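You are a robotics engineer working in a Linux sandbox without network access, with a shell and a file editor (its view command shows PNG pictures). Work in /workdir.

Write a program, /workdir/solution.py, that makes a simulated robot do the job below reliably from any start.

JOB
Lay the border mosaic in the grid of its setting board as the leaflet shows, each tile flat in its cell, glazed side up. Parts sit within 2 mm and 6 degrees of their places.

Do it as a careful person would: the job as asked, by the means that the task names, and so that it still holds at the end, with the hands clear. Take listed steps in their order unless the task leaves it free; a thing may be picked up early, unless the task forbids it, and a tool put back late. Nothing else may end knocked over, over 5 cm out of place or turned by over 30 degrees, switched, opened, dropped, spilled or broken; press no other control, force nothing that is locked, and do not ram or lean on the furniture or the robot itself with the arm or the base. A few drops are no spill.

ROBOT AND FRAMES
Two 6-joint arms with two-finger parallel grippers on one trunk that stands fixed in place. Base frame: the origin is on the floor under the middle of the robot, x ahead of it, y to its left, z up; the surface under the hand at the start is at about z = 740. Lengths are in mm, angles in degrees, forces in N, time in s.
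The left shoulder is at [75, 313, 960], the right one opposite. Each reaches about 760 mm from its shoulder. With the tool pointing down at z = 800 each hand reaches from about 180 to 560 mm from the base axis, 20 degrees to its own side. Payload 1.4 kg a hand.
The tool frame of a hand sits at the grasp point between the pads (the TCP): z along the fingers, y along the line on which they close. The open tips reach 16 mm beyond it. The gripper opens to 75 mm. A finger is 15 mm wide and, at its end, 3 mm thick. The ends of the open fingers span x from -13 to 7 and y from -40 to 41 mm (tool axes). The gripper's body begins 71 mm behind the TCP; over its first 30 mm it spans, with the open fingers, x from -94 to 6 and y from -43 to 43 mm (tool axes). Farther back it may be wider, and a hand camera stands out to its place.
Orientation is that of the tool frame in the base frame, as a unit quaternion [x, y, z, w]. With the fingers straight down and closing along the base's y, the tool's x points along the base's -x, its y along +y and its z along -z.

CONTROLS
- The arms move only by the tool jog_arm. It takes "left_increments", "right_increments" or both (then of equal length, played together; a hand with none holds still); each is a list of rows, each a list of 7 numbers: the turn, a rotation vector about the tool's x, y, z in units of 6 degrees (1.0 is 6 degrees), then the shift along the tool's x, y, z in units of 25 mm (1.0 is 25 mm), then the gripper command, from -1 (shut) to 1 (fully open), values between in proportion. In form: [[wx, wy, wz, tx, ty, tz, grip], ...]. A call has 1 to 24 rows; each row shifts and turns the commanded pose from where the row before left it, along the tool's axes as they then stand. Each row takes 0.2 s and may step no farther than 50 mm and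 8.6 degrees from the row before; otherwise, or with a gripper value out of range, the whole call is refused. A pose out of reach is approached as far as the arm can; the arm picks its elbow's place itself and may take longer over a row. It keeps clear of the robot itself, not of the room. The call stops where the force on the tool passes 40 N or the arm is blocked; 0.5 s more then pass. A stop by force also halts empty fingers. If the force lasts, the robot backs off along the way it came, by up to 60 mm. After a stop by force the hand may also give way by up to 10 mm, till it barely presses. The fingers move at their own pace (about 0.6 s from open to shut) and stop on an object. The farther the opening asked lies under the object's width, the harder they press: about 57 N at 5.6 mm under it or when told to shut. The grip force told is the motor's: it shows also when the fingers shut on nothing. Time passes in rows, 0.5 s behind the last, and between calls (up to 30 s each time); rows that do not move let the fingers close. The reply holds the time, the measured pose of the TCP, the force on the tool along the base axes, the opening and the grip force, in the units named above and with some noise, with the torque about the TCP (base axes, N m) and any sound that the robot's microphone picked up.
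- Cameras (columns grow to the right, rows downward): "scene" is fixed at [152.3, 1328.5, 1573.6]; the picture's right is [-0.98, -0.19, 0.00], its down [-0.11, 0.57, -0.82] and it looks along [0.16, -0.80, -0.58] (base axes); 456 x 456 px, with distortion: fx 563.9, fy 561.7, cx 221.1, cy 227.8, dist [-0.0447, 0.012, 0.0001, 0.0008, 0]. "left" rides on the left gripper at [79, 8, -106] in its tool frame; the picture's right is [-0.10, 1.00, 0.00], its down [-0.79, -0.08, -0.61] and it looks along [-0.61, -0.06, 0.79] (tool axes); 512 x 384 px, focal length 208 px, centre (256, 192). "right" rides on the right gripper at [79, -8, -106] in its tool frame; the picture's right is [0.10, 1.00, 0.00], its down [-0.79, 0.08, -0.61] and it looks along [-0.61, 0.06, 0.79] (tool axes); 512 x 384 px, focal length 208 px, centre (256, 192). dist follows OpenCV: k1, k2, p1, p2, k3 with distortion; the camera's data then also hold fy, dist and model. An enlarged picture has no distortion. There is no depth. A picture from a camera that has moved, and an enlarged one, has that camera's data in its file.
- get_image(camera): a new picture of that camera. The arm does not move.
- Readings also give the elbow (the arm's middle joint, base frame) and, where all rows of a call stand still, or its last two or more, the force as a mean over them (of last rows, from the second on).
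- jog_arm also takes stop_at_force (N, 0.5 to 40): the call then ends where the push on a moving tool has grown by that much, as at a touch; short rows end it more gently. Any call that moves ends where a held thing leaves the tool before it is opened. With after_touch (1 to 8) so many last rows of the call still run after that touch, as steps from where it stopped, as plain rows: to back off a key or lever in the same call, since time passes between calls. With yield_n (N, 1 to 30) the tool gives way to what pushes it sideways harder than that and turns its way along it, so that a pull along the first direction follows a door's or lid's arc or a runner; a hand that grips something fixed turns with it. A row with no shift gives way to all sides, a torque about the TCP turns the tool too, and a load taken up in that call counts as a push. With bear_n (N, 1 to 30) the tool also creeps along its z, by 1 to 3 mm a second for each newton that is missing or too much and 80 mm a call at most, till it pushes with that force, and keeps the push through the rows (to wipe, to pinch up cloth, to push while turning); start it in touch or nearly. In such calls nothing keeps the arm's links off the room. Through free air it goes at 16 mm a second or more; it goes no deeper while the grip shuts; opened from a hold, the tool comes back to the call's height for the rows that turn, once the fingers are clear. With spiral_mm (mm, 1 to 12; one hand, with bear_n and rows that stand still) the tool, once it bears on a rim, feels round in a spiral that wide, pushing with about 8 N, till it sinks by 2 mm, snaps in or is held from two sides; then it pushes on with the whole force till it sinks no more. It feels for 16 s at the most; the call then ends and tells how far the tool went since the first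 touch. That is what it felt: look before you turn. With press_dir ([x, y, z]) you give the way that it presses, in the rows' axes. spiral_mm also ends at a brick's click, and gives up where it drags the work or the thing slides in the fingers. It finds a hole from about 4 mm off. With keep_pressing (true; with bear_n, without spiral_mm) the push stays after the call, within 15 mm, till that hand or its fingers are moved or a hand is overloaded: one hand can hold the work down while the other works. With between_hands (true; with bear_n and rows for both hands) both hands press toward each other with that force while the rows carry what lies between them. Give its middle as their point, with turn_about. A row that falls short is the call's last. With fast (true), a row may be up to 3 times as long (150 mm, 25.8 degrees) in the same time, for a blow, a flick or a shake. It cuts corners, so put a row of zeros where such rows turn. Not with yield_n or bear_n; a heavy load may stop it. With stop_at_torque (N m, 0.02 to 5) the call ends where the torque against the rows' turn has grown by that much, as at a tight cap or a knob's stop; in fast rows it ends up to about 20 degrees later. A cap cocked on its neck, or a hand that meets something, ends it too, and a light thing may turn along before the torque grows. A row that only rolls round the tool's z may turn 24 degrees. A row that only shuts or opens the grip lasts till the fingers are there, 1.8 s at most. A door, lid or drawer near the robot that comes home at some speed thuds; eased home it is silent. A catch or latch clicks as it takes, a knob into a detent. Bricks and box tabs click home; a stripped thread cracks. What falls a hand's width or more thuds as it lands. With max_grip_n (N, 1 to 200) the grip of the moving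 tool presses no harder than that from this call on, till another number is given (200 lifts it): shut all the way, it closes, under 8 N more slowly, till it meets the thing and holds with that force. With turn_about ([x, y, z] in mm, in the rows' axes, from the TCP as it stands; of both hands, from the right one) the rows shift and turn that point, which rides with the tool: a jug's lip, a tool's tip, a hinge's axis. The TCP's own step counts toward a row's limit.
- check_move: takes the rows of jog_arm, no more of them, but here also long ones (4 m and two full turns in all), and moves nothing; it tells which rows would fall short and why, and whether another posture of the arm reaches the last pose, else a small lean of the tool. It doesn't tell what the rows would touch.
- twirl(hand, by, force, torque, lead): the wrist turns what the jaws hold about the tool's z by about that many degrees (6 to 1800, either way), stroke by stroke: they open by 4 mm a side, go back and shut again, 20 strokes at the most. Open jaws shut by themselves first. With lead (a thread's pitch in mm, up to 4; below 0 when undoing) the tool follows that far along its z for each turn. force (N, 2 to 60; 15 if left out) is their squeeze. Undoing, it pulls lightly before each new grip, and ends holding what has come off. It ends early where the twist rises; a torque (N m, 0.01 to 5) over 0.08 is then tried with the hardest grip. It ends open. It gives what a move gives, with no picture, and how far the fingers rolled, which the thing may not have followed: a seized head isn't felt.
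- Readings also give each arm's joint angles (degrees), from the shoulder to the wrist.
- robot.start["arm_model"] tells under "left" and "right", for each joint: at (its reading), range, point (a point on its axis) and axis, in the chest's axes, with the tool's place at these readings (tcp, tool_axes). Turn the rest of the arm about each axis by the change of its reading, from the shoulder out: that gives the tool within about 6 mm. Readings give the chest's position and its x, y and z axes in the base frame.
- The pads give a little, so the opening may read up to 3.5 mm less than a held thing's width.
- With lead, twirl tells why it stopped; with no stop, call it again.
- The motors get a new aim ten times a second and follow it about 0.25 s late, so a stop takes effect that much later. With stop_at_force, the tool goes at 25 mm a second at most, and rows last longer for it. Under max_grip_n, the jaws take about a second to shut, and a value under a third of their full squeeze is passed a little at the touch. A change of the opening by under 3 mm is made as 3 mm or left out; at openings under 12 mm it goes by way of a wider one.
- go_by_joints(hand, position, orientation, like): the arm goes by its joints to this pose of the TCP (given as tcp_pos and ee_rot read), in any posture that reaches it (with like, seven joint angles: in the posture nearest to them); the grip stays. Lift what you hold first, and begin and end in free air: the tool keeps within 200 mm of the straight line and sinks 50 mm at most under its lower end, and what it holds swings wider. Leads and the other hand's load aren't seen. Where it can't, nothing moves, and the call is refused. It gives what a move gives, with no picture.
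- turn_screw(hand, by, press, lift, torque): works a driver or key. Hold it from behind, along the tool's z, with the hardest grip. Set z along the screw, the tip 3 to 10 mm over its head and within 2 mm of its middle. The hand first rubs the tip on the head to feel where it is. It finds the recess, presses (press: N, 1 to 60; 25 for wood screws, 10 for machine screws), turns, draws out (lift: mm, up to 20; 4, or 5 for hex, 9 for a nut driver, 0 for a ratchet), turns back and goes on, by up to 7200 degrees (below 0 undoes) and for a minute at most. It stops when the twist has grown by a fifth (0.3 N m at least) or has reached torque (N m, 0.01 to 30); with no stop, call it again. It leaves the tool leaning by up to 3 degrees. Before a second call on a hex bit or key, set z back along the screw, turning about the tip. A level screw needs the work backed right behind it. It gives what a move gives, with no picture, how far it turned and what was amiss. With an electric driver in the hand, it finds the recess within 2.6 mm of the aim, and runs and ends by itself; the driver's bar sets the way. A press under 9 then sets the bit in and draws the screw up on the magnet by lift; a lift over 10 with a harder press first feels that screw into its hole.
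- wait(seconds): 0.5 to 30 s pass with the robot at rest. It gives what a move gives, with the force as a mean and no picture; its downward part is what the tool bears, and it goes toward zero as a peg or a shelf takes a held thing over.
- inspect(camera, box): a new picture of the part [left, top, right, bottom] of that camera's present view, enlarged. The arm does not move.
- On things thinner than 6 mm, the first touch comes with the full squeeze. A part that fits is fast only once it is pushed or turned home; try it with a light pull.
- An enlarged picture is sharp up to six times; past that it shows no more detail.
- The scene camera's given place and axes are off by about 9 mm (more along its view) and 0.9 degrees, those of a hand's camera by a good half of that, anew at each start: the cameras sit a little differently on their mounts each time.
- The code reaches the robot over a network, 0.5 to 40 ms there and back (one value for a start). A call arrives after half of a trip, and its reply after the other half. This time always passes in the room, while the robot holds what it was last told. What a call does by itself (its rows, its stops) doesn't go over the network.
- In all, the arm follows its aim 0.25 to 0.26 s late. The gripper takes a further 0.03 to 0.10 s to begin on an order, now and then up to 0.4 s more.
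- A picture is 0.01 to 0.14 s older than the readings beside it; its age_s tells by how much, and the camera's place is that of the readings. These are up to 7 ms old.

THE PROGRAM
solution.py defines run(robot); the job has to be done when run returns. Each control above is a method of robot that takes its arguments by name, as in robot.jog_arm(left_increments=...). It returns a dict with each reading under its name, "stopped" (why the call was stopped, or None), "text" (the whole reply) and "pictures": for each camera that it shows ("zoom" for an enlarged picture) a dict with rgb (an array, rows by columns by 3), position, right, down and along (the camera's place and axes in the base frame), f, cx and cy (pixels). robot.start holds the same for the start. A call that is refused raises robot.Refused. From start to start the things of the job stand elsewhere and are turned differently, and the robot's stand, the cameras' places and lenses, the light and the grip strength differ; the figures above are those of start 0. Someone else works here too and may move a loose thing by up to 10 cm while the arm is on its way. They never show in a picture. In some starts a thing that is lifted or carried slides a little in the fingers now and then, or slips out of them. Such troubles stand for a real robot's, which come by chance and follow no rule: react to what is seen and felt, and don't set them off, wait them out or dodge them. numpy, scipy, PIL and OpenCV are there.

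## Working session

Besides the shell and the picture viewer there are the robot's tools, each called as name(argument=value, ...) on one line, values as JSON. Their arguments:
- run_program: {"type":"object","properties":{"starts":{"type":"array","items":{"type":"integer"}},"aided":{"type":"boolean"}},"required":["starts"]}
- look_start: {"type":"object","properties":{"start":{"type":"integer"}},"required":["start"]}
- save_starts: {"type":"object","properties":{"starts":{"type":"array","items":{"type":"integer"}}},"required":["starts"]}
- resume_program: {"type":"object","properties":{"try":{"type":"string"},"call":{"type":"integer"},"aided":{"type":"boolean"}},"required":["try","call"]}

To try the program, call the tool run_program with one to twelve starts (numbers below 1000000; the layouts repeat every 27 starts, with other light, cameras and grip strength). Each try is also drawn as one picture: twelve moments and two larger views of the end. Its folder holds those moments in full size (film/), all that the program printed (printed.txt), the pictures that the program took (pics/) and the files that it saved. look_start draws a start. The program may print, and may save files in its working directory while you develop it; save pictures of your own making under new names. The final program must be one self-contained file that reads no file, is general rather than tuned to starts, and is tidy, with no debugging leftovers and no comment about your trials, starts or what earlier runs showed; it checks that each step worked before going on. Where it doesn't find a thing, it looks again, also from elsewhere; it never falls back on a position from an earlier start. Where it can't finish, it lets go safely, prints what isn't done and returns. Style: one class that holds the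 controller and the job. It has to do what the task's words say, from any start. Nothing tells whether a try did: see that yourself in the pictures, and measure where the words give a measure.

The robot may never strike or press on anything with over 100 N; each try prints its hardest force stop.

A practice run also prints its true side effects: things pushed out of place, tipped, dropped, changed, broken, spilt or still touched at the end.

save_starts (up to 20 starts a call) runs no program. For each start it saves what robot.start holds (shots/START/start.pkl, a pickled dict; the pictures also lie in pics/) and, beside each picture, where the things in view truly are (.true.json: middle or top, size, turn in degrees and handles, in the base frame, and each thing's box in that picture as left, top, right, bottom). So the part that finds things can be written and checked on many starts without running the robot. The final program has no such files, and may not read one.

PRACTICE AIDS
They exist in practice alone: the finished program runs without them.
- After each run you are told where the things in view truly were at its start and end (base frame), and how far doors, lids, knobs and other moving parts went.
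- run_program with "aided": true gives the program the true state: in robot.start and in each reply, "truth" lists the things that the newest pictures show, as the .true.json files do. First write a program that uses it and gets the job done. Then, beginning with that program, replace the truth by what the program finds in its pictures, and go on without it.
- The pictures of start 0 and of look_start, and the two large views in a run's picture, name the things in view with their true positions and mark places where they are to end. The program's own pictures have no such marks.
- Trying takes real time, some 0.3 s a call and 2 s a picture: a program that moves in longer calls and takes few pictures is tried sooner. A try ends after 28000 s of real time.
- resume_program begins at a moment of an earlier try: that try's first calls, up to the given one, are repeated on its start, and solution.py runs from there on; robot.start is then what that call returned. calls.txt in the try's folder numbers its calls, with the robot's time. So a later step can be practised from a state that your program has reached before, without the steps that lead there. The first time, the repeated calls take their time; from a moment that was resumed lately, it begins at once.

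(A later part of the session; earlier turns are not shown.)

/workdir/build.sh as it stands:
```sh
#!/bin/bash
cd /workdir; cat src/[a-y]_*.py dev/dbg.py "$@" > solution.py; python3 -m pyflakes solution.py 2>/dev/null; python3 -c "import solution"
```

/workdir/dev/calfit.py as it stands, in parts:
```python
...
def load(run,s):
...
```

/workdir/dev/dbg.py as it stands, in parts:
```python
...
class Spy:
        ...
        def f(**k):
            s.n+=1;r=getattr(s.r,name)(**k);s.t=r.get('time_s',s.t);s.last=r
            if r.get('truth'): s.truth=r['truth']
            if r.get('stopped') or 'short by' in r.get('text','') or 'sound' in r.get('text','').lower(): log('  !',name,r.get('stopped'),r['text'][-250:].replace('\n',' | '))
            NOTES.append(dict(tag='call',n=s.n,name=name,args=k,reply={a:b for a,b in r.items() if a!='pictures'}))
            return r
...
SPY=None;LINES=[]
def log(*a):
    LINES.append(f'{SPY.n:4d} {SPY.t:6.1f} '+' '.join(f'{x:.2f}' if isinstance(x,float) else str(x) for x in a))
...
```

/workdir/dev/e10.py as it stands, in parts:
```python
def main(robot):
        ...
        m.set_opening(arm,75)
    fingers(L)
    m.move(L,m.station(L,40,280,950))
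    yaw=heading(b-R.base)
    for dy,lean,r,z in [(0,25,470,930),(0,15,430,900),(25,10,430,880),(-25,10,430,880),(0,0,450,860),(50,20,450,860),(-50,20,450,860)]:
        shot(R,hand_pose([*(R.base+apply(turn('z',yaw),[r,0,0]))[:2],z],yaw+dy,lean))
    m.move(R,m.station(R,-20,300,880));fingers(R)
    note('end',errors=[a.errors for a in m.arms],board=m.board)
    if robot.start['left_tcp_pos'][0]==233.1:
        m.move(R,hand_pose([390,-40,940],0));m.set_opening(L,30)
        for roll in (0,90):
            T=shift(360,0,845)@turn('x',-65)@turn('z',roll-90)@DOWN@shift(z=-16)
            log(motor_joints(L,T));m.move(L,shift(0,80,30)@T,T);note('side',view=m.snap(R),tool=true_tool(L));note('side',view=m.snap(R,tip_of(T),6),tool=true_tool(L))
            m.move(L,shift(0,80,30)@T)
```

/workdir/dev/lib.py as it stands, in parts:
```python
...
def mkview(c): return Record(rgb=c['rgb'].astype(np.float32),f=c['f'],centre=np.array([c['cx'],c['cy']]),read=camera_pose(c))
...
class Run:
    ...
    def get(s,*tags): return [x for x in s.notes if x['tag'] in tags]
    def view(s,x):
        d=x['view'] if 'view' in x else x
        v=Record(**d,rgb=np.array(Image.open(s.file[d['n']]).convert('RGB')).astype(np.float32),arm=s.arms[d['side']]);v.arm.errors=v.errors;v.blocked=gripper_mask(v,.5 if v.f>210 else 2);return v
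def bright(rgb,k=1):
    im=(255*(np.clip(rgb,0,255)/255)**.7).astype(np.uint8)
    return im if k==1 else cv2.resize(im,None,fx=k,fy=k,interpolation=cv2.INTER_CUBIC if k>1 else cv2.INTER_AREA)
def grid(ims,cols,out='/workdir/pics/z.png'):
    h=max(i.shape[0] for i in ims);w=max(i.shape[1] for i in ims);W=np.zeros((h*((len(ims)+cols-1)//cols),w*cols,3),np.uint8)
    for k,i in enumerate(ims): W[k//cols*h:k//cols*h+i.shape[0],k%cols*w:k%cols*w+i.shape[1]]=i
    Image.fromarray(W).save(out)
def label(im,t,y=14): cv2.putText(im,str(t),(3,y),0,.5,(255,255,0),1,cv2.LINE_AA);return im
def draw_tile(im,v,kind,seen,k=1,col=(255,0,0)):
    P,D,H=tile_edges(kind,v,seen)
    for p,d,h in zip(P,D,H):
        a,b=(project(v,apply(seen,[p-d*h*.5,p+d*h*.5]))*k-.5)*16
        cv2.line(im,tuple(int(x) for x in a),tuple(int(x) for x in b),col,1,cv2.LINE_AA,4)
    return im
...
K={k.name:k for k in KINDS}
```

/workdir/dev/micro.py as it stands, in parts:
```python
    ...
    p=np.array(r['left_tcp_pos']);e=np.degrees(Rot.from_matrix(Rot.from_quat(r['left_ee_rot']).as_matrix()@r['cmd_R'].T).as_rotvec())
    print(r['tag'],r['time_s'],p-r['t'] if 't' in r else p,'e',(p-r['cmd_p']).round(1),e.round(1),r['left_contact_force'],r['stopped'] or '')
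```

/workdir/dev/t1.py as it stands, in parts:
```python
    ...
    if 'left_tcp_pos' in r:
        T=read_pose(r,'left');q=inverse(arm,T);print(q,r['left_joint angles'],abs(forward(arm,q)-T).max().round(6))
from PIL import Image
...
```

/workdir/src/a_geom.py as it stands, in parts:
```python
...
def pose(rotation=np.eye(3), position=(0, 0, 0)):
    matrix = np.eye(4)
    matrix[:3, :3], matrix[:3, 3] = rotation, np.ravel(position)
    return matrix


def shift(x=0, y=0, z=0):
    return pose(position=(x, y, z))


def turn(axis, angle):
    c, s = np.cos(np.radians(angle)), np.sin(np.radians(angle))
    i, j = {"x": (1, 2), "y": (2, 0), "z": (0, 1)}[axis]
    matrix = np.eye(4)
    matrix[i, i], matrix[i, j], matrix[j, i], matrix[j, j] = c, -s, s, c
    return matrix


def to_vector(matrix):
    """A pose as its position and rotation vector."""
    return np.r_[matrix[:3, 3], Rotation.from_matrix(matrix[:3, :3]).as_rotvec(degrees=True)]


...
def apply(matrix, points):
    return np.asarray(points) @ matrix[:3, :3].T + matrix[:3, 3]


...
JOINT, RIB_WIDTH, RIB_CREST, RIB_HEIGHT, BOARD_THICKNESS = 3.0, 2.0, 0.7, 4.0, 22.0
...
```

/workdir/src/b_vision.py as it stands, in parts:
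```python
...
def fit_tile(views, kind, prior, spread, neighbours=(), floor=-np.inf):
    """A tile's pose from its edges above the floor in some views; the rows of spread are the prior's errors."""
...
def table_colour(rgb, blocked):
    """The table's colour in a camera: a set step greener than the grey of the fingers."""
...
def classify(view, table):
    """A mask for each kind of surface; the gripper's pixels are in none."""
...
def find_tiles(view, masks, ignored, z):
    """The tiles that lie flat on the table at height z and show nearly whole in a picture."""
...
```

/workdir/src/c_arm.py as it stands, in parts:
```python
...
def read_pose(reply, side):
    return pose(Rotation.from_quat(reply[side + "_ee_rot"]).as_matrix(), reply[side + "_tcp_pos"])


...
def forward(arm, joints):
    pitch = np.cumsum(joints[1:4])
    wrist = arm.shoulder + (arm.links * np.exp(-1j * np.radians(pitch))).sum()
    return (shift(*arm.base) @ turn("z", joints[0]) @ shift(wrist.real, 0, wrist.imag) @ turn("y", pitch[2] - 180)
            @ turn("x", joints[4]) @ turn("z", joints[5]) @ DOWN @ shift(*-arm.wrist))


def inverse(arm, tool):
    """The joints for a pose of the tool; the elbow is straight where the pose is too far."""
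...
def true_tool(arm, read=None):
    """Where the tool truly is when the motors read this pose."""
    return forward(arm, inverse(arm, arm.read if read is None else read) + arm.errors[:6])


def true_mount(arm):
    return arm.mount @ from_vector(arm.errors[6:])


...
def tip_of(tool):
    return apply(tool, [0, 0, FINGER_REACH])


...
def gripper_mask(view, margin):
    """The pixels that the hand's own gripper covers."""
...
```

```bash
cd /workdir; cat > dev/t14.py <<'E'
exec(open('dev/lib.py').read())
from scipy.optimize import differential_evolution
R=Run('013_start4');arm=R.arms['left']
P=[(g,'body' in t) for g,t in pickle.load(open('runs/013_start4/probe.pkl','rb')) if 'joint' not in t]
G=np.array([g for g,b in P]);B=np.array([b for g,b in P]);print(len(B),B.sum(),arm.wrist,arm.links)
Q=np.array([inverse(arm,g) for g in G]);G0=np.array([forward(arm,np.r_[q[:5],0]) for q in Q])
def sd(G,pts,p):
    X,Y,Z0,Z1=p[:4]
    W=np.einsum('nij,kj->nki',G[:,:3,:3],pts)+G[:,None,:3,3]
    d=np.stack([W[...,0]-X,abs(W[...,1])-Y,np.maximum(Z0-W[...,2],W[...,2]-Z1)],-1)
    return (norm(np.maximum(d,0),axis=-1)+np.minimum(d.max(-1),0)).min(1)
def dist(p):
    x0,x1,y1,z0,z1,a,c,r=p[4:]
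    pts=np.array(list(product((x0,x1),(-y1,y1),np.linspace(z0,z1,4))))
    return np.minimum(sd(G,pts,p),sd(G0,np.array([[a,0,c]]),p)-r)
def cost(p):
    d=dist(p);return np.logaddexp(0,np.where(B,d,-d)/2).sum()
r=differential_evolution(cost,[(120,200),(400,480),(780,910),(880,930),(-110,-40),(-30,50),(30,110),(-110,-60),(-160,-90),(-90,40),(-220,-130),(10,110)],seed=0,maxiter=150,popsize=10,tol=1e-3)
d=dist(r.x);print(r.x,r.fun,((d<0)!=B).sum(),np.sort(d[B])[-8:],np.sort(d[~B])[:8])
for i in np.argsort(-np.where(B,d,-99))[:6]: print(d[i],tip_of(G[i]),Q[i])
E
time python3 dev/t14.py
```

```text
486 166 [ -43.93    0.01 -166.33] [  0.08+263.97j -60.03+245.05j   0.09 +73.96j]
[ 183.26  458.31  822.3   925.41  -84.76   -9.74   37.54  -60.   -145.84   40.   -187.69   11.25] 97.07774334067311 25 [ 2.14  2.61  2.69  3.04  3.99  9.91 10.39 11.32] [-23.92 -21.35 -19.33 -11.02  -8.77  -8.45  -8.15  -5.77]
11.32429682438816 [258.51 343.   770.  ] [ 11.4   -4.32 159.51   4.99   2.75   7.59]
10.389080543822029 [270.18 229.65 745.  ] [-16.82  13.69 146.86  11.07   5.48  32.96]
9.913483652570324 [252.61 173.8  770.  ] [-38.24   7.12 146.18  21.01  19.21  73.16]
3.9875981572781583 [239.78 219.09 770.  ] [-28.04  -4.07 158.72   9.58  12.46  37.36]
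3.04247642292961 [178.05  30.41 745.  ] [-45.7   29.21 133.04  18.57 -19.98  87.59]
2.6898761102076953 [241.75 276.61 745.  ] [ -8.41   7.21 155.77   7.51  -3.07 -17.73]
real	0m43.837s
user	0m39.901s
sys	0m3.219s
```

```bash
cd /workdir; cat > /tmp/q.py <<'E'
exec(open('dev/lib.py').read())
R=Run('013_start4');arm=R.arms['left']
P=[(g,'body' in t) for g,t in pickle.load(open('runs/013_start4/probe.pkl','rb')) if 'joint' not in t]
C=np.array([[*apply(g,[79,8,-106]),b] for g,b in P])
s=C[(C[:,0]<150)&(abs(C[:,1])<430)]
s=s[np.argsort(s[:,2])]
print(s[s[:,3]==0][:,:3].round().tolist());print(s[s[:,3]==1][:,:3].round().tolist())
E
python3 /tmp/q.py
```

```text
[[141.0, 133.0, 867.0], [139.0, 215.0, 867.0], [133.0, 108.0, 867.0], [133.0, 157.0, 867.0], [145.0, 98.0, 867.0], [129.0, 304.0, 867.0], [111.0, 172.0, 867.0], [136.0, 341.0, 867.0], [143.0, 109.0, 869.0], [118.0, 145.0, 876.0], [144.0, 328.0, 876.0], [116.0, -2.0, 879.0], [123.0, -6.0, 879.0], [125.0, 267.0, 879.0], [144.0, 424.0, 883.0], [126.0, 285.0, 883.0], [145.0, 49.0, 887.0], [136.0, 428.0, 887.0], [147.0, 136.0, 892.0], [116.0, 43.0, 892.0], [101.0, 46.0, 892.0], [144.0, 130.0, 897.0], [114.0, 68.0, 903.0], [115.0, 74.0, 903.0], [142.0, 38.0, 904.0], [114.0, 430.0, 904.0], [147.0, 235.0, 906.0], [141.0, 346.0, 907.0], [136.0, 408.0, 908.0], [128.0, 417.0, 908.0], [138.0, 421.0, 908.0]]
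[[73.0, 110.0, 833.0], [59.0, 394.0, 833.0], [108.0, 377.0, 833.0], [123.0, 344.0, 833.0], [123.0, 419.0, 833.0], [103.0, 325.0, 833.0], [83.0, 352.0, 833.0], [99.0, 157.0, 833.0], [101.0, 375.0, 851.0], [116.0, 217.0, 851.0], [100.0, 399.0, 851.0], [93.0, 108.0, 851.0], [66.0, 380.0, 851.0], [83.0, 80.0, 851.0], [133.0, 307.0, 858.0], [143.0, 286.0, 858.0], [148.0, 137.0, 858.0], [77.0, 273.0, 858.0], [109.0, 78.0, 858.0], [147.0, 312.0, 858.0], [124.0, 205.0, 858.0], [118.0, 334.0, 858.0], [141.0, 70.0, 861.0], [145.0, 122.0, 866.0], [118.0, 142.0, 867.0], [141.0, 242.0, 867.0], [140.0, 291.0, 867.0], [132.0, 270.0, 867.0], [137.0, 414.0, 867.0], [69.0, 405.0, 867.0], [92.0, 242.0, 867.0], [111.0, 301.0, 867.0], [104.0, 377.0, 876.0], [90.0, 279.0, 876.0], [126.0, 326.0, 876.0], [118.0, 155.0, 879.0], [70.0, 428.0, 881.0], [142.0, 16.0, 887.0], [149.0, 15.0, 887.0], [135.0, 299.0, 892.0], [132.0, 335.0, 892.0], [133.0, 115.0, 892.0], [104.0, 154.0, 892.0], [103.0, 301.0, 892.0], [110.0, 216.0, 892.0], [99.0, 253.0, 892.0], [128.0, -19.0, 892.0], [137.0, -35.0, 904.0], [133.0, 42.0, 904.0], [131.0, 94.0, 907.0], [133.0, 210.0, 908.0]]
```

View /workdir/runs/012_start4/film/07_170s.png

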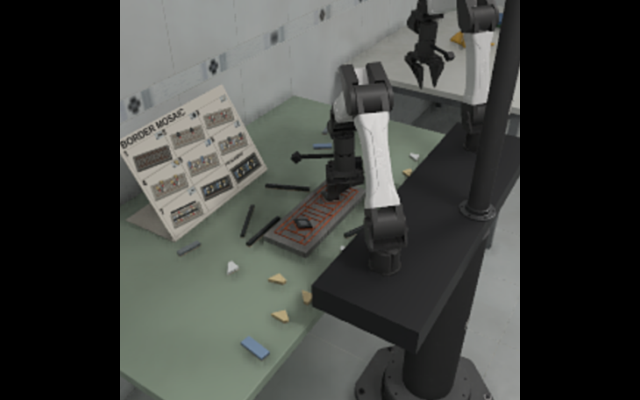

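```bash
cd /workdir; grep -n "DRAG" -A22 runs/012_start0/log.txt | cut -c1-170 | head -60; cat > /tmp/q.py <<'E'
exec(open('dev/lib.py').read())
R=Run('012_start0')
n0=[int(l.split()[0]) for l in open('runs/012_start0/log.txt') if 'DRAG' in l][0]
ims=[]
for x in [x for x in R.get('match','observe') if x['n']>=n0-1][:12]:
    v=R.view(x);im=bright(v.rgb).copy()
    for k,p in ([(x['kind'],x['pose'])] if x['tag']=='match' else [f[:2] for f in x['found']]):
        draw_tile(im,v,K[k],inv(v.eye)@p)
    ims.append(label(im,f"{x['n']} {x['tag']}"))
grid(ims,4)
E
python3 /tmp/q.py
```

```text
43: 147  152.0 DRAG left 35.00 [-129.9  -75.     0. ]
44- 149  157.1    match [1.5 0. ] 0.87 0.63
45- 151  160.0    rub from [675.81 502.16 751.7 ]  [116.0, -349.1, 1218.0]|left joints allow a turn about the tool's z of: [30.0, -200.0]|chest position: [0.1, -0.2, 960.
46- 152  164.3    rub to [567.51 433.52 748.15] [3.3, 2.0, 6.1]
47- 155  168.6 TILE lozenge [525.47 426.55  14.55] moved [-15.27   0.43] (3.5, 0, 36)
48- 155  168.6 offset (0, 0, 0)
49- 157  170.4    match [18.  0.] 0.86 0.66
50- 159  171.6    match [-18.    1.5] 0.65 0.47
51- 161  173.2    match [18.   7.5] 0.36 0.42
52- 161  173.2 TROUBLE the lozenge isn't where it was
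53- 164  179.0 TILE lozenge [540.82 426.18  14.55] moved [15.35 -1.87] (3.5, 0, 36)
54- 164  179.0 offset (0, 2.0, 0)
55- 166  184.2    match [-18.   3.] 0.73 0.55
56- 168  185.6    match [18.   4.5] 0.30 0.37
57- 168  185.6 TROUBLE the lozenge isn't where it was
58: 171  191.2 DRAG left 0.00 [-28.28 -28.28   0.  ]
59- 173  197.2    match [1.5 0. ] 0.81 0.57
60- 175  200.0    rub from [543.05 427.49 749.72] : [116.0, -349.1, 1218.0]|left joints allow a turn about the tool's z of: [40.0, -50.0]|chest position: [0.1, -0.2, 960.
61- 176  201.7    rub to [524.8  406.27 748.81] [4.6, 1.6, 6.3]
62- 179  206.1 TILE white corner [418.32  -4.61 -28.85] moved [ 2.17 -0.5 ] (3.5, 0, 30)
63- 179  206.1 offset (-2, 0, 0)
64- 181  207.7    match [-1.5  0. ] 0.99 1.00
65- 182  207.7    locate [ 0.61 -0.3   0.11 -0.2  -0.45  2.14] 0.58
66- 188  213.7    gripped 29.80 of 30.50 [-0.98 -0.72 -0.62  0.24 -0.08  0.  ]
67- 190  216.7    load [-0.98 -0.4  -0.84] [ 0.52 -1.42 -0.21] 0.62
68- 191  216.7    ribs 211 0.90 [-0.12 -0.61 -0.2  -0.05  0.08  0.01] [0.05 0.04 0.13 0.04]
69- 192  217.7       line up 1 [-0.14 -0.03 15.5  -0.08 -0.12 -0.  ] 0.10 0.53
70- 194  219.4       line up 2 [ 0.19 -0.08  8.53  0.09 -0.12  0.16] 0.22 -0.13
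71- 195  219.4    ribs 209 0.89 [-0.04 -0.67 -0.29  0.06  0.11  0.01] [0.05 0.05 0.11 0.04]
72- 196  219.4    load [ 0.06 -0.03 -0.13] [0.23 0.01 0.1 ] 0.69
73- 196  219.4    RELEASE 0 [ 0.04 -0.03  8.75 -0.26 -0.15  0.06]
74- 200  222.7    ribs 220 0.89 [-0.28 -0.52 -0.35  0.07  0.08  0.12] [0.04 0.05 0.1  0.04]
75- 203  225.9    ribs 241 0.93 [-0.85 -0.26 -0.27 -0.01  0.18  0.16] [0.05 0.06 0.09 0.04]
76- 204  225.9 LAID white corner [-3.19  0.5   1.99  5.56  7.83 -0.03] [ 3.64  3.67 -0.9   2.04] 0.58
77- 205  227.2    SEAT [1.5 0.7 0. ] [ 3.2  -0.51  0.  ]
78- 206  229.0    rub from [350.62 308.86 770.76] |right_elbow: [116.0, -349.1, 1218.0]|left joints allow a turn about the tool's z of: [120.0, -120.0]|chest position: [0
79- 207  230.5    rub to [350.09 306.69 770.23] [1.2, 0.9, 5.0]
80- 210  232.8    ribs 244 0.92 [-0.55 -0.3  -0.63  0.01  0.14  0.16] [0.05 0.06 0.09 0.04]
```

View /workdir/pics/z.png

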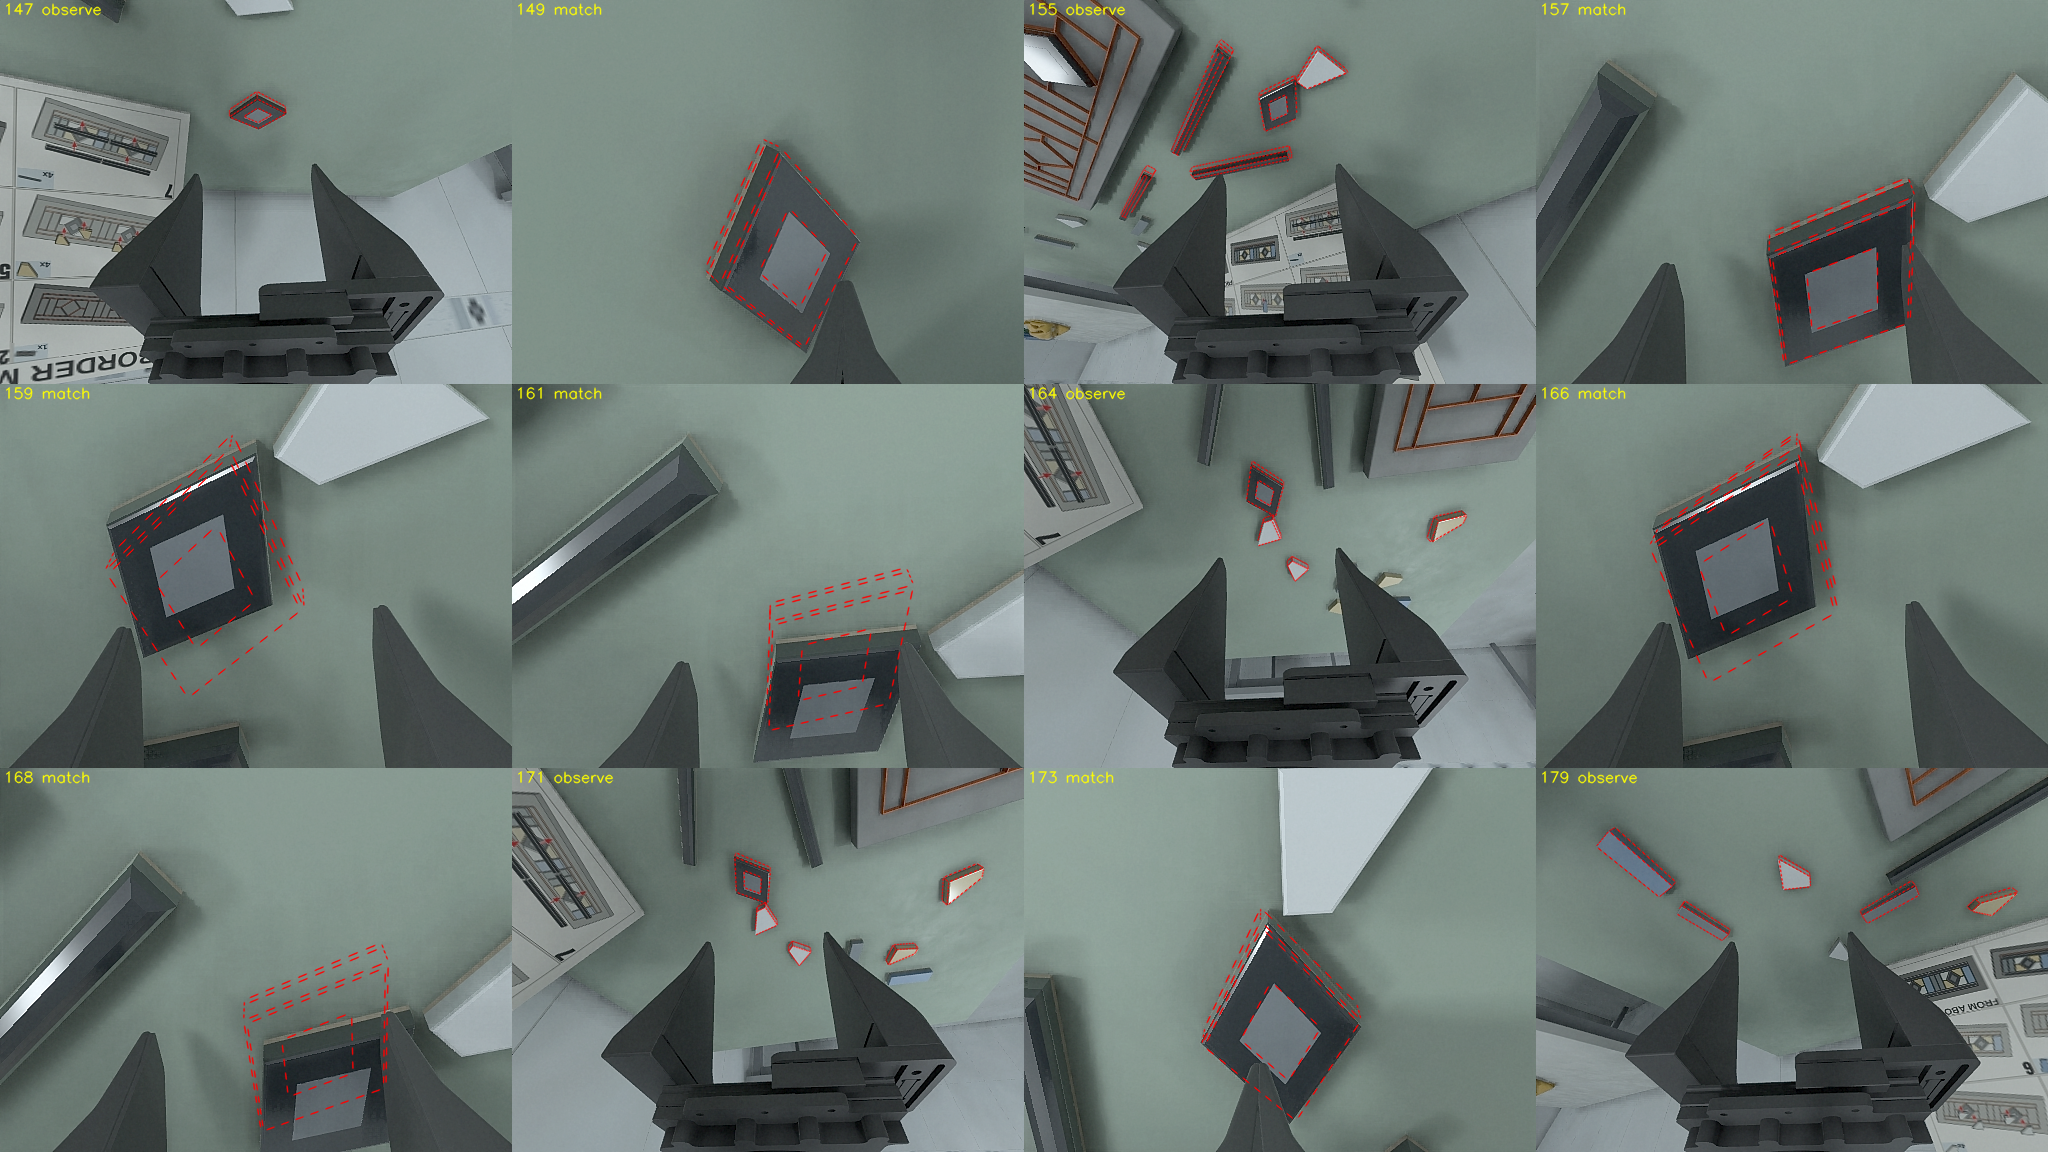

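```bash
cd /workdir; cat > /tmp/q.py <<'E'
exec(open('dev/lib.py').read())
R=Run('012_start0');arm=R.arms['left']
views={x['view']['n']:x['view'] for x in R.get('match','observe')}
for x in R.get('call'):
    if 150<=x['n']<=176:
        r=x['reply']
        if 'left_tcp_pos' in r:
            p=read_pose(r,'left');print(x['n'],x['name'],r['time_s'],p[:3,3],r['left_joint angles'],inverse(arm,p),r['left_contact_force'])
        if x['n'] in views:
            v=views[x['n']];print('    view',v['read'][:3,3],inverse(arm,v['read']),v['eye'][:3,3], json.load(open(R.file[x['n']].replace('.png','.json'))).get('age_s'))
print(views[157]['errors'])
E
python3 /tmp/q.py
```

```text
150 jog_arm 158.3 [652.7 494.  759.2] [-13.9, 67.8, 0.0, 58.2, 21.7, 90.9, -83.4] [ 13.9   67.74  58.35  21.5    0.85 -83.35] [-0.5, 0.3, 1.4]
151 jog_arm 160.0 [657.3 495.6 755.6] [-13.8, 68.6, 0.0, 58.4, 19.2, 91.1, -83.4] [ 13.87  68.48  58.59  19.02   1.1  -83.35] [-2.2, -0.1, 4.4]
152 jog_arm 164.3 [548.9 426.8 749.8] [-7.6, 46.6, 0.0, 112.2, -18.8, 96.0, -79.9] [  7.66  46.62 112.17 -18.76   6.09 -79.83] [3.3, 2.0, 6.1]
153 jog_arm 165.5 [533.6 422.5 753.5] [-7.6, 43.8, 0.0, 112.5, -11.6, 95.5, -79.0] [  7.58  43.82 112.53 -11.74   5.58 -79.08] [1.8, 0.6, 1.3]
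154 jog_arm 168.6 [517.3 426.  866.2] [-15.1, 62.8, 0.0, 34.3, 83.7, 79.2, -51.7] [ 15.08  62.73  34.54  83.67 -10.79 -51.82] [6.6, 3.3, -0.1]
    view [517.81 425.93 866.15] [ 15.07  62.55  34.89  83.31 -10.8  -51.74] [469.22 501.61 954.15] 0.068
156 jog_arm 170.4 [512.  419.9 776.3] [-11.6, 64.3, 0.0, 52.8, 64.6, 87.8, -48.0] [ 11.66  64.18  52.93  64.55  -2.21 -48.05] [4.1, 2.1, -1.2]
    view [512.17 419.96 776.33] [ 11.63  64.11  53.07  64.39  -2.12 -48.  ] [468.28 481.01 876.88] 0.07
158 jog_arm 171.6 [527.5 424.  772.3] [-11.7, 77.5, 0.0, 27.6, 79.0, 87.8, -48.0] [ 11.77  77.29  28.11  78.79  -2.22 -47.99] [6.1, 0.8, -0.1]
    view [527.36 424.01 771.55] [ 11.76  77.33  28.21  78.69  -2.19 -48.05] [488.06 485.96 873.37] 0.087
160 jog_arm 173.2 [520.5 422.6 778.7] [-12.8, 68.7, 0.0, 43.3, 68.3, 88.2, -30.8] [ 12.85  68.57  43.65  68.14  -1.83 -30.91] [-7.8, -2.3, 0.7]
    view [520.35 422.52 778.24] [ 12.83  68.57  43.77  68.04  -1.77 -30.83] [459.24 463.19 877.09] 0.083
162 jog_arm 174.4 [517.  421.9 804.7] [-12.8, 68.5, 0.0, 38.0, 75.2, 88.2, -30.8] [ 12.88  68.47  38.15  75.13  -1.89 -30.86] [-1.0, -0.7, -2.1]
163 jog_arm 179.0 [517.4 409.6 880.2] [-15.9, 51.0, 0.0, 53.1, 75.1, 97.8, 75.5] [15.89 50.94 53.19 75.03  7.75 75.43] [-3.3, -1.3, -0.6]
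    view [516.57 409.47 880.1 ] [15.88 50.87 53.33 75.1   7.81 75.47] [513.21 321.49 965.94] 0.072
165 jog_arm 184.2 [525.7 422.6 769.3] [-11.5, 75.6, 0.0, 32.1, 76.4, 88.2, -47.8] [ 11.49  75.69  32.08  76.38  -1.73 -47.8 ] [7.8, 2.7, -2.7]
    view [525.67 422.6  770.07] [ 11.49  75.13  33.    75.85  -1.73 -47.82] [486.13 483.64 872.33] 0.068
167 jog_arm 185.6 [511.5 423.9 776. ] [-12.5, 65.6, 0.0, 50.3, 65.5, 88.1, -40.0] [ 12.58  65.45  50.55  65.32  -1.9  -40.03] [-7.6, -0.5, 0.3]
    view [511.62 423.94 776.18] [ 12.55  65.44  50.53  65.33  -1.83 -40.01] [459.11 475.68 876.38] 0.075
169 jog_arm 186.8 [510.7 424.9 809.9] [-12.7, 63.9, 0.0, 45.8, 72.0, 88.1, -40.0] [ 12.7   63.77  46.09  71.82  -1.85 -40.02] [0.4, 0.2, -2.5]
170 jog_arm 191.2 [514.1 411.3 874.6] [-16.3, 50.3, 0.0, 55.6, 71.7, 96.7, 65.1] [16.27 50.16 55.92 71.41  6.68 65.14] [-2.8, -0.9, 0.3]
    view [513.38 411.17 874.8 ] [16.26 50.19 55.83 71.65  6.74 65.11] [494.1  327.44 961.1 ] 0.074
172 jog_arm 197.2 [523.7 423.5 789.3] [-10.4, 60.7, 0.0, 56.4, 65.6, 87.9, -82.3] [ 10.47  60.72  56.49  65.52  -2.12 -82.29] [3.2, 0.3, 0.6]
    view [524.07 422.95 789.66] [ 10.4   60.68  56.47  65.51  -2.13 -82.29] [525.01 504.05 892.15] 0.082
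174 jog_arm 198.3 [530.  422.3 770.7] [-10.2, 65.6, 0.0, 51.3, 66.0, 88.0, -77.4] [ 10.23  65.48  51.58  65.82  -2.   -77.5 ] [-6.1, -1.3, 1.3]
175 jog_arm 200.0 [530.4 422.7 764.9] [-10.2, 66.1, 0.0, 51.7, 65.0, 88.1, -77.4] [ 10.21  65.9   52.12  64.7   -1.84 -77.47] [3.4, -0.1, 5.9]
176 jog_arm 201.7 [511.5 401.4 763.4] [-7.5, 57.2, 0.0, 69.7, 53.5, 89.5, -75.2] [  7.56  57.13  69.84  53.41  -0.43 -75.14] [4.6, 1.6, 6.3]
[-0.42 -0.06  0.08 -2.66  1.94 -2.71  1.19 -0.39  5.35 -0.01 -0.09  0.03]
```

```bash
cd /workdir; cat > /tmp/q.py <<'E'
exec(open('dev/lib.py').read())
R=Run('012_start0')
c={x['n']:x for x in R.get('call')}
src='''
def main(robot):
    def shots(n=3):
        for k in range(n):
            robot.get_image(camera='left')
            if k<n-1: robot.wait(seconds=1)
    shots(1)
    robot.jog_arm(**%r);shots()
    robot.jog_arm(**%r);shots()
    g=%r
    r=SPY.last
    for d in [-8,-8,8,8,8,4,4,-4,-4,-8,-8]:
        r=robot.wait(seconds=0.5);p=read_pose(r,'left');v=p[:3,:3].T@[d*.97,d*.24,0]/25
        robot.jog_arm(left_increments=[[0,0,0,*v.tolist(),g]]);shots(1)
'''%(c[158]['args'],c[160]['args'],c[160]['args']['left_increments'][0][6])
open('dev/e14.py','w').write(src)
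print(np.array(c[158]['args']['left_increments']))
E
python3 /tmp/q.py; ./build.sh dev/e14.py; sed -n 155,160p runs/012_start0/calls.txt | cut -c1-150
```

```text
[[-0.    0.   -0.   -0.01 -0.06 -1.29  0.39]
 [ 0.09  0.14  0.04 -0.55  0.49 -0.02  0.39]
 [-0.   -0.   -0.   -0.01  0.08  1.36  0.39]]
155 168.7 s get_image
156 170.4 s jog_arm
157 170.4 s inspect
158 171.6 s jog_arm
159 171.6 s inspect
160 173.2 s jog_arm
```

resume_program(try="runs/012_start0", call=157)

```text
start 0: the program ran to its end; ended at 199 s after 46 calls; force stops 0; side effects: none; picture: runs/014_start0/film.png
truly, at the start (base frame, mm): wide bar tile middle [304.0, -132.0, 745.0], turned 87.0 degrees; lozenge tile middle [479.0, -101.0, 745.0], turned -88.0 degrees; narrow bar tile middle [426.0, 580.0, 745.0], turned -11.0 degrees; narrow bar tile middle [502.0, 66.0, 745.0], turned -178.0 degrees; corner tile middle [402.0, -4.0, 745.0], turned 153.0 degrees; corner tile middle [542.0, -12.0, 745.0], turned 125.0 degrees; corner tile middle [308.0, 497.0, 745.0], turned -77.0 degrees; corner tile middle [427.0, 662.0, 745.0], turned -29.0 degrees; pencil tile middle [235.0, 115.0, 747.0], turned 118.0 degrees; pencil tile middle [467.0, 144.0, 747.0], turned -88.0 degrees; wide bar tile middle [335.0, 662.0, 745.0], turned -96.0 degrees; lozenge tile middle [657.0, 494.0, 745.0], turned -165.0 degrees; narrow bar tile middle [233.0, -39.0, 745.0], turned -52.0 degrees; narrow bar tile middle [390.0, -138.0, 745.0], turned 100.0 degrees; corner tile middle [507.0, 548.0, 745.0], turned 48.0 degrees; corner tile middle [559.0, 473.0, 745.0], turned 52.0 degrees
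truly, at the end (base frame, mm): wide bar tile middle [304.0, -132.0, 745.0], turned 87.0 degrees; lozenge tile middle [358.0, 326.0, 767.0], turned -90.0 degrees; narrow bar tile middle [426.0, 580.0, 745.0], turned -11.0 degrees; narrow bar tile middle [502.0, 66.0, 745.0], turned -178.0 degrees; corner tile middle [402.0, -4.0, 745.0], turned 153.0 degrees; corner tile middle [542.0, -12.0, 745.0], turned 125.0 degrees; corner tile middle [308.0, 497.0, 745.0], turned -77.0 degrees; corner tile middle [427.0, 662.0, 745.0], turned -29.0 degrees; pencil tile middle [235.0, 115.0, 747.0], turned 118.0 degrees; pencil tile middle [467.0, 144.0, 747.0], turned -88.0 degrees; wide bar tile middle [335.0, 662.0, 745.0], turned -96.0 degrees; lozenge tile middle [531.0, 422.0, 745.0], turned -167.0 degrees; narrow bar tile middle [233.0, -39.0, 745.0], turned -52.0 degrees; narrow bar tile middle [390.0, -138.0, 745.0], turned 100.0 degrees; corner tile middle [507.0, 548.0, 745.0], turned 48.0 degrees; corner tile middle [538.0, 472.0, 745.0], turned 12.0 degrees
calls 46 sim 199.2 real 35 cpu 0
```

```bash
cd /workdir; cat > /tmp/q.py <<'E'
exec(open('dev/lib.py').read())
R=Run('012_start0');arm=R.arms['left'];err=[x['view'] for x in R.get('match') if x['n']==157][0]['errors'];arm.errors=err
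N=pickle.load(open('runs/014_start0/notes.pkl','rb'))['notes']
fs=sorted(glob.glob('runs/014_start0/pics/*.png'));fs=[f for f in fs if not f.split('/')[-1].startswith('000')]
calls=[x for x in N if x['tag']=='call' and x['name']=='get_image'];fs=fs[-len(calls):]
ims=[];tc=None
for x,f in zip(calls,fs):
    c=json.load(open(f.replace('.png','.json')));c['rgb']=np.array(Image.open(f).convert('RGB'))
    v=mkview(c);v.read=v.read@inv(arm.mount);v.arm=arm;v.width=52;v.eye=true_tool(arm,v.read)@true_mount(arm);v.blocked=gripper_mask(v,2)
    if tc is None: tc=table_colour(v.rgb,gripper_mask(v,0))
    m=classify(v,tc);T=find_tiles(v,m,np.zeros_like(m['table']),740)
    print(x['n'],round(x['reply'].get('time_s',0),1),v.read[:3,3],inverse(arm,v.read)[1:4],[(t.kind.name[:3],t.pose[:2,3].round(1).tolist()) for t in sorted(T,key=lambda t:t.kind.name) if norm(t.pose[:2,3]-[535,440])<60])
    ims.append(label(bright(v.rgb).copy(),x['n']))
grid(ims[:8],4)
E
python3 /tmp/q.py
```

```text
1 0 [512.16 419.97 776.12] [64.14 53.06 64.38] [('loz', [541.1, 426.6]), ('whi', [544.7, 478.4])]
3 0 [532.66 424.79 777.13] [76.44 28.53 77.82] [('loz', [521.6, 429.3]), ('whi', [524.9, 476.4])]
5 0 [531.77 424.7  775.33] [76.47 28.9  77.62] [('loz', [545.0, 427.6]), ('whi', [548.0, 478.6])]
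7 0 [531.74 424.7  775.21] [76.5  28.88 77.63] [('loz', [545.1, 427.7]), ('whi', [548.0, 478.6])]
9 0 [521.69 422.62 780.33] [68.06 44.24 67.56] []
11 0 [518.47 421.83 776.96] [68.69 43.92 68.24] [('loz', [541.9, 428.8]), ('whi', [544.9, 481.2])]
13 0 [518.49 421.84 776.98] [68.68 43.94 68.22] [('loz', [543.3, 427.1]), ('whi', [544.9, 481.1])]
16 0 [510.39 420.08 775.51] [66.11 49.43 65.65] [('loz', [543.3, 426.7])]
19 0 [501.73 418.15 776.36] [63.23 54.93 63.16] []
22 0 [510.15 420.16 777.06] [65.97 49.36 65.89] [('loz', [540.6, 427.1]), ('whi', [543.9, 480.5])]
25 0 [517.69 422.28 776.78] [69.05 43.3  68.84] [('loz', [543.2, 428.2]), ('whi', [544.7, 480.7])]
28 0 [525.71 424.   778.03] [72.55 35.99 72.42] [('loz', [540.8, 428.7]), ('whi', [540.9, 479.0])]
31 0 [527.81 424.34 776.14] [75.53 30.55 75.44] [('loz', [537.9, 428.5]), ('whi', [538.0, 478.2])]
34 0 [526.53 424.46 772.5 ] [78.86 24.86 78.96] [('loz', [531.9, 427.5]), ('whi', [531.9, 477.3])]
37 0 [532.77 425.57 778.83] [74.45 31.85 73.69] [('loz', [566.9, 428.3]), ('whi', [568.8, 484.4])]
40 0 [523.28 423.54 774.12] [72.49 37.1  71.85] [('loz', [549.4, 426.9]), ('whi', [551.3, 482.2])]
43 0 [514.75 421.46 774.39] [68.57 44.88 68.1 ] [('loz', [548.0, 426.8])]
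46 0 [509.57 419.32 775.82] [65.83 49.92 65.49] [('loz', [543.1, 426.2])]
```

```bash
cd /workdir; cat > dev/t15.py <<'E'
exec(open('dev/lib.py').read())
for name in sys.argv[1:]:
    R=Run(name)
    for x in R.get('examine'):
        V=[R.view(d) for d in x['views']];kind=K[x['kind']];nb=[(K[k],t) for k,t in x['laid']]
        tgt=min((x['cell']@turn('z',a) for a in kind.turns),key=lambda o:norm(to_vector(inv(x['prior'])@o)[3:]))
        out=[];t=time.time()
        for prior,sp in ((tgt,[.4,.4,.6,.6,.6,.8]),(tgt@shift(z=1.5),[1.2,1.2,1.5,3,3,2]),(x['prior'],[2.5,2.5,2,4,4,4])):
            f=fit_tile(V,kind,prior,np.diag(sp),nb,RIB_HEIGHT);c=apply(f.pose,kind.rings[0])[:,2]
            out.append(f"{f.score:.2f} {to_vector(inv(tgt)@f.pose)[[0,1,5]].round(1)} {c.min():4.1f} {c.max():4.1f}".ljust(38))
        print(x['n'],x['kind'][:6],' | '.join(out),round(time.time()-t,1))
E
python3 dev/t15.py 012_start0 012_start4
```

```text
125 lozeng 0.32 [-0.1 -0.2 -0.5]  0.8  1.5        | 0.57 [ 1.5  1.3 -1.6] -0.6  3.7        | 0.57 [ 1.5  1.3 -1.6] -0.7  3.7        0.5
135 lozeng 0.41 [ 0.7  0.4 -0.7]  1.8  2.3        | 0.56 [ 1.6  1.3 -0.9] -0.5  3.9        | 0.56 [ 1.6  1.3 -0.9] -0.5  3.9        0.5
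145 lozeng 0.62 [-0.2 -0.5  0.2] -0.5 -0.3        | 0.62 [-0.2 -0.5  0.2] -0.5 -0.3        | 0.62 [-0.2 -0.5  0.2] -0.5 -0.3        0.5
204 white  0.35 [-0.  -0.  -0.3] -0.2 -0.1        | 0.58 [-3.2  0.5 -0. ] -0.9  3.7        | 0.58 [-3.2  0.5 -0. ] -0.9  3.7        0.3
214 white  0.57 [ 0.3 -0.2  0.5] -0.7 -0.5        | 0.58 [ 0.3 -0.2  0.5] -0.8 -0.5        | 0.51 [-0.5 -0.2  1.3] -1.6  1.9        0.4
289 white  0.36 [0.3 0.1 1.4]  0.3  0.9           | 0.57 [ 0.4 -0.7  5.4] -0.2  4.3        | 0.57 [ 0.4 -1.   5.2] -0.7  4.0        0.3
299 white  0.65 [-0.2  0.4  0.5] -0.5 -0.4        | 0.65 [-0.2  0.4  0.5] -0.5 -0.4        | 0.65 [-0.2  0.4  0.5] -0.5 -0.4        0.3
349 white  0.35 [ 0.6 -0.4 -0.4] -0.3  0.6        | 0.54 [ 3.5  0.3 -0.4] -0.6  3.8        | 0.54 [ 3.5  0.3 -0.4] -0.6  3.8        0.3
359 white  0.61 [ 0.3 -0.  -0.2] -0.7 -0.5        | 0.61 [ 0.3 -0.  -0.2] -0.7 -0.5        | 0.61 [ 0.3 -0.  -0.2] -0.7 -0.6        0.3
369 white  0.65 [-0.7 -0.4 -0.1] -0.6 -0.5        | 0.64 [-0.8 -0.4 -0.1] -0.7 -0.5        | 0.65 [-0.8 -0.5 -0.1] -0.6 -0.5        0.4
421 white  0.65 [-0.2  0.3 -0.6] -0.7 -0.5        | 0.65 [-0.2  0.3 -0.6] -0.8 -0.5        | 0.65 [-0.2  0.3 -0.6] -0.8 -0.5        0.3
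477 yellow 0.36 [-0.4  0.4 -1.7]  0.8  1.2        | 0.56 [-2.5 -0.1 -0.4] -0.2  3.1        | 0.56 [-2.5 -0.1 -0.4] -0.2  3.1        0.4
487 yellow 0.58 [-0.2  0.6 -0. ] -0.6 -0.5        | 0.59 [-0.2  0.6 -0.1] -0.6 -0.5        | 0.58 [-0.2  0.6 -0. ] -0.6 -0.4        0.4
529 yellow 0.59 [ 0.1 -0.1 -0.2] -0.8 -0.4        | 0.54 [-0.2 -0.3  0. ] -0.7  0.2        | 0.56 [ 0.2 -0.1 -0.1] -0.9 -0.2        0.4
557 yellow 0.54 [-0.2  0.7  0.4] -0.9 -0.7        | 0.55 [-0.2  0.7  0.4] -0.9 -0.7        | 0.56 [-0.2  0.7  0.4] -0.9 -0.6        0.4
611 yellow 0.58 [0.2 0.2 0.6] -0.6 -0.5           | 0.58 [0.2 0.2 0.6] -0.7 -0.5           | 0.58 [0.2 0.2 0.6] -0.7 -0.5           0.4
125 lozeng 0.49 [-0.8  0.3 -0.1]  0.1  0.8        | 0.49 [-0.8  0.3 -0.1]  0.0  0.9        | 0.49 [1.  0.3 0.2] -2.0 -1.4           0.5
175 lozeng 0.55 [-0.1  0.3 -0.5] -0.8 -0.3        | 0.55 [-0.1  0.4 -0.5] -0.8 -0.2        | 0.55 [-0.1  0.3 -0.5] -0.8 -0.2        0.5
291 yellow 0.16 [ 0.5 -0.  -0. ] -0.6 -0.3        | 0.19 [-0.3 -0.6 -0.4]  4.8  6.8        | 0.23 [ 1.9 -4.2  5. ]  4.7  5.4        0.3
301 yellow 0.19 [-0.3  0.  -0.2] -1.2 -0.9        | 0.23 [-2.3 -0.3 -0.1]  2.4  3.0        | 0.28 [ 2.4 -5.8  4.7]  3.0  3.7        0.3
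311 yellow 0.19 [-0.2  0.3 -0.4] -0.7 -0.4        | 0.21 [ 0.2  0.6 -0.7] -1.7  1.1        | 0.54 [ 4.3 -9.2  4.5]  3.0  3.3        0.3
321 yellow 0.19 [-0.2  0.4 -0.2] -2.2 -1.8        | 0.28 [-3.4  0.2  1.5]  0.0  3.7        | 0.55 [ 2.1 -6.7  2.6]  3.0  3.2        0.3
331 yellow 0.19 [-0.3  0.4 -0.1] -2.1 -1.7        | 0.29 [-2.2 -1.1  2.8]  3.3  3.6        | 0.57 [ 1.4 -6.1  2.8]  3.3  3.4        0.3
```

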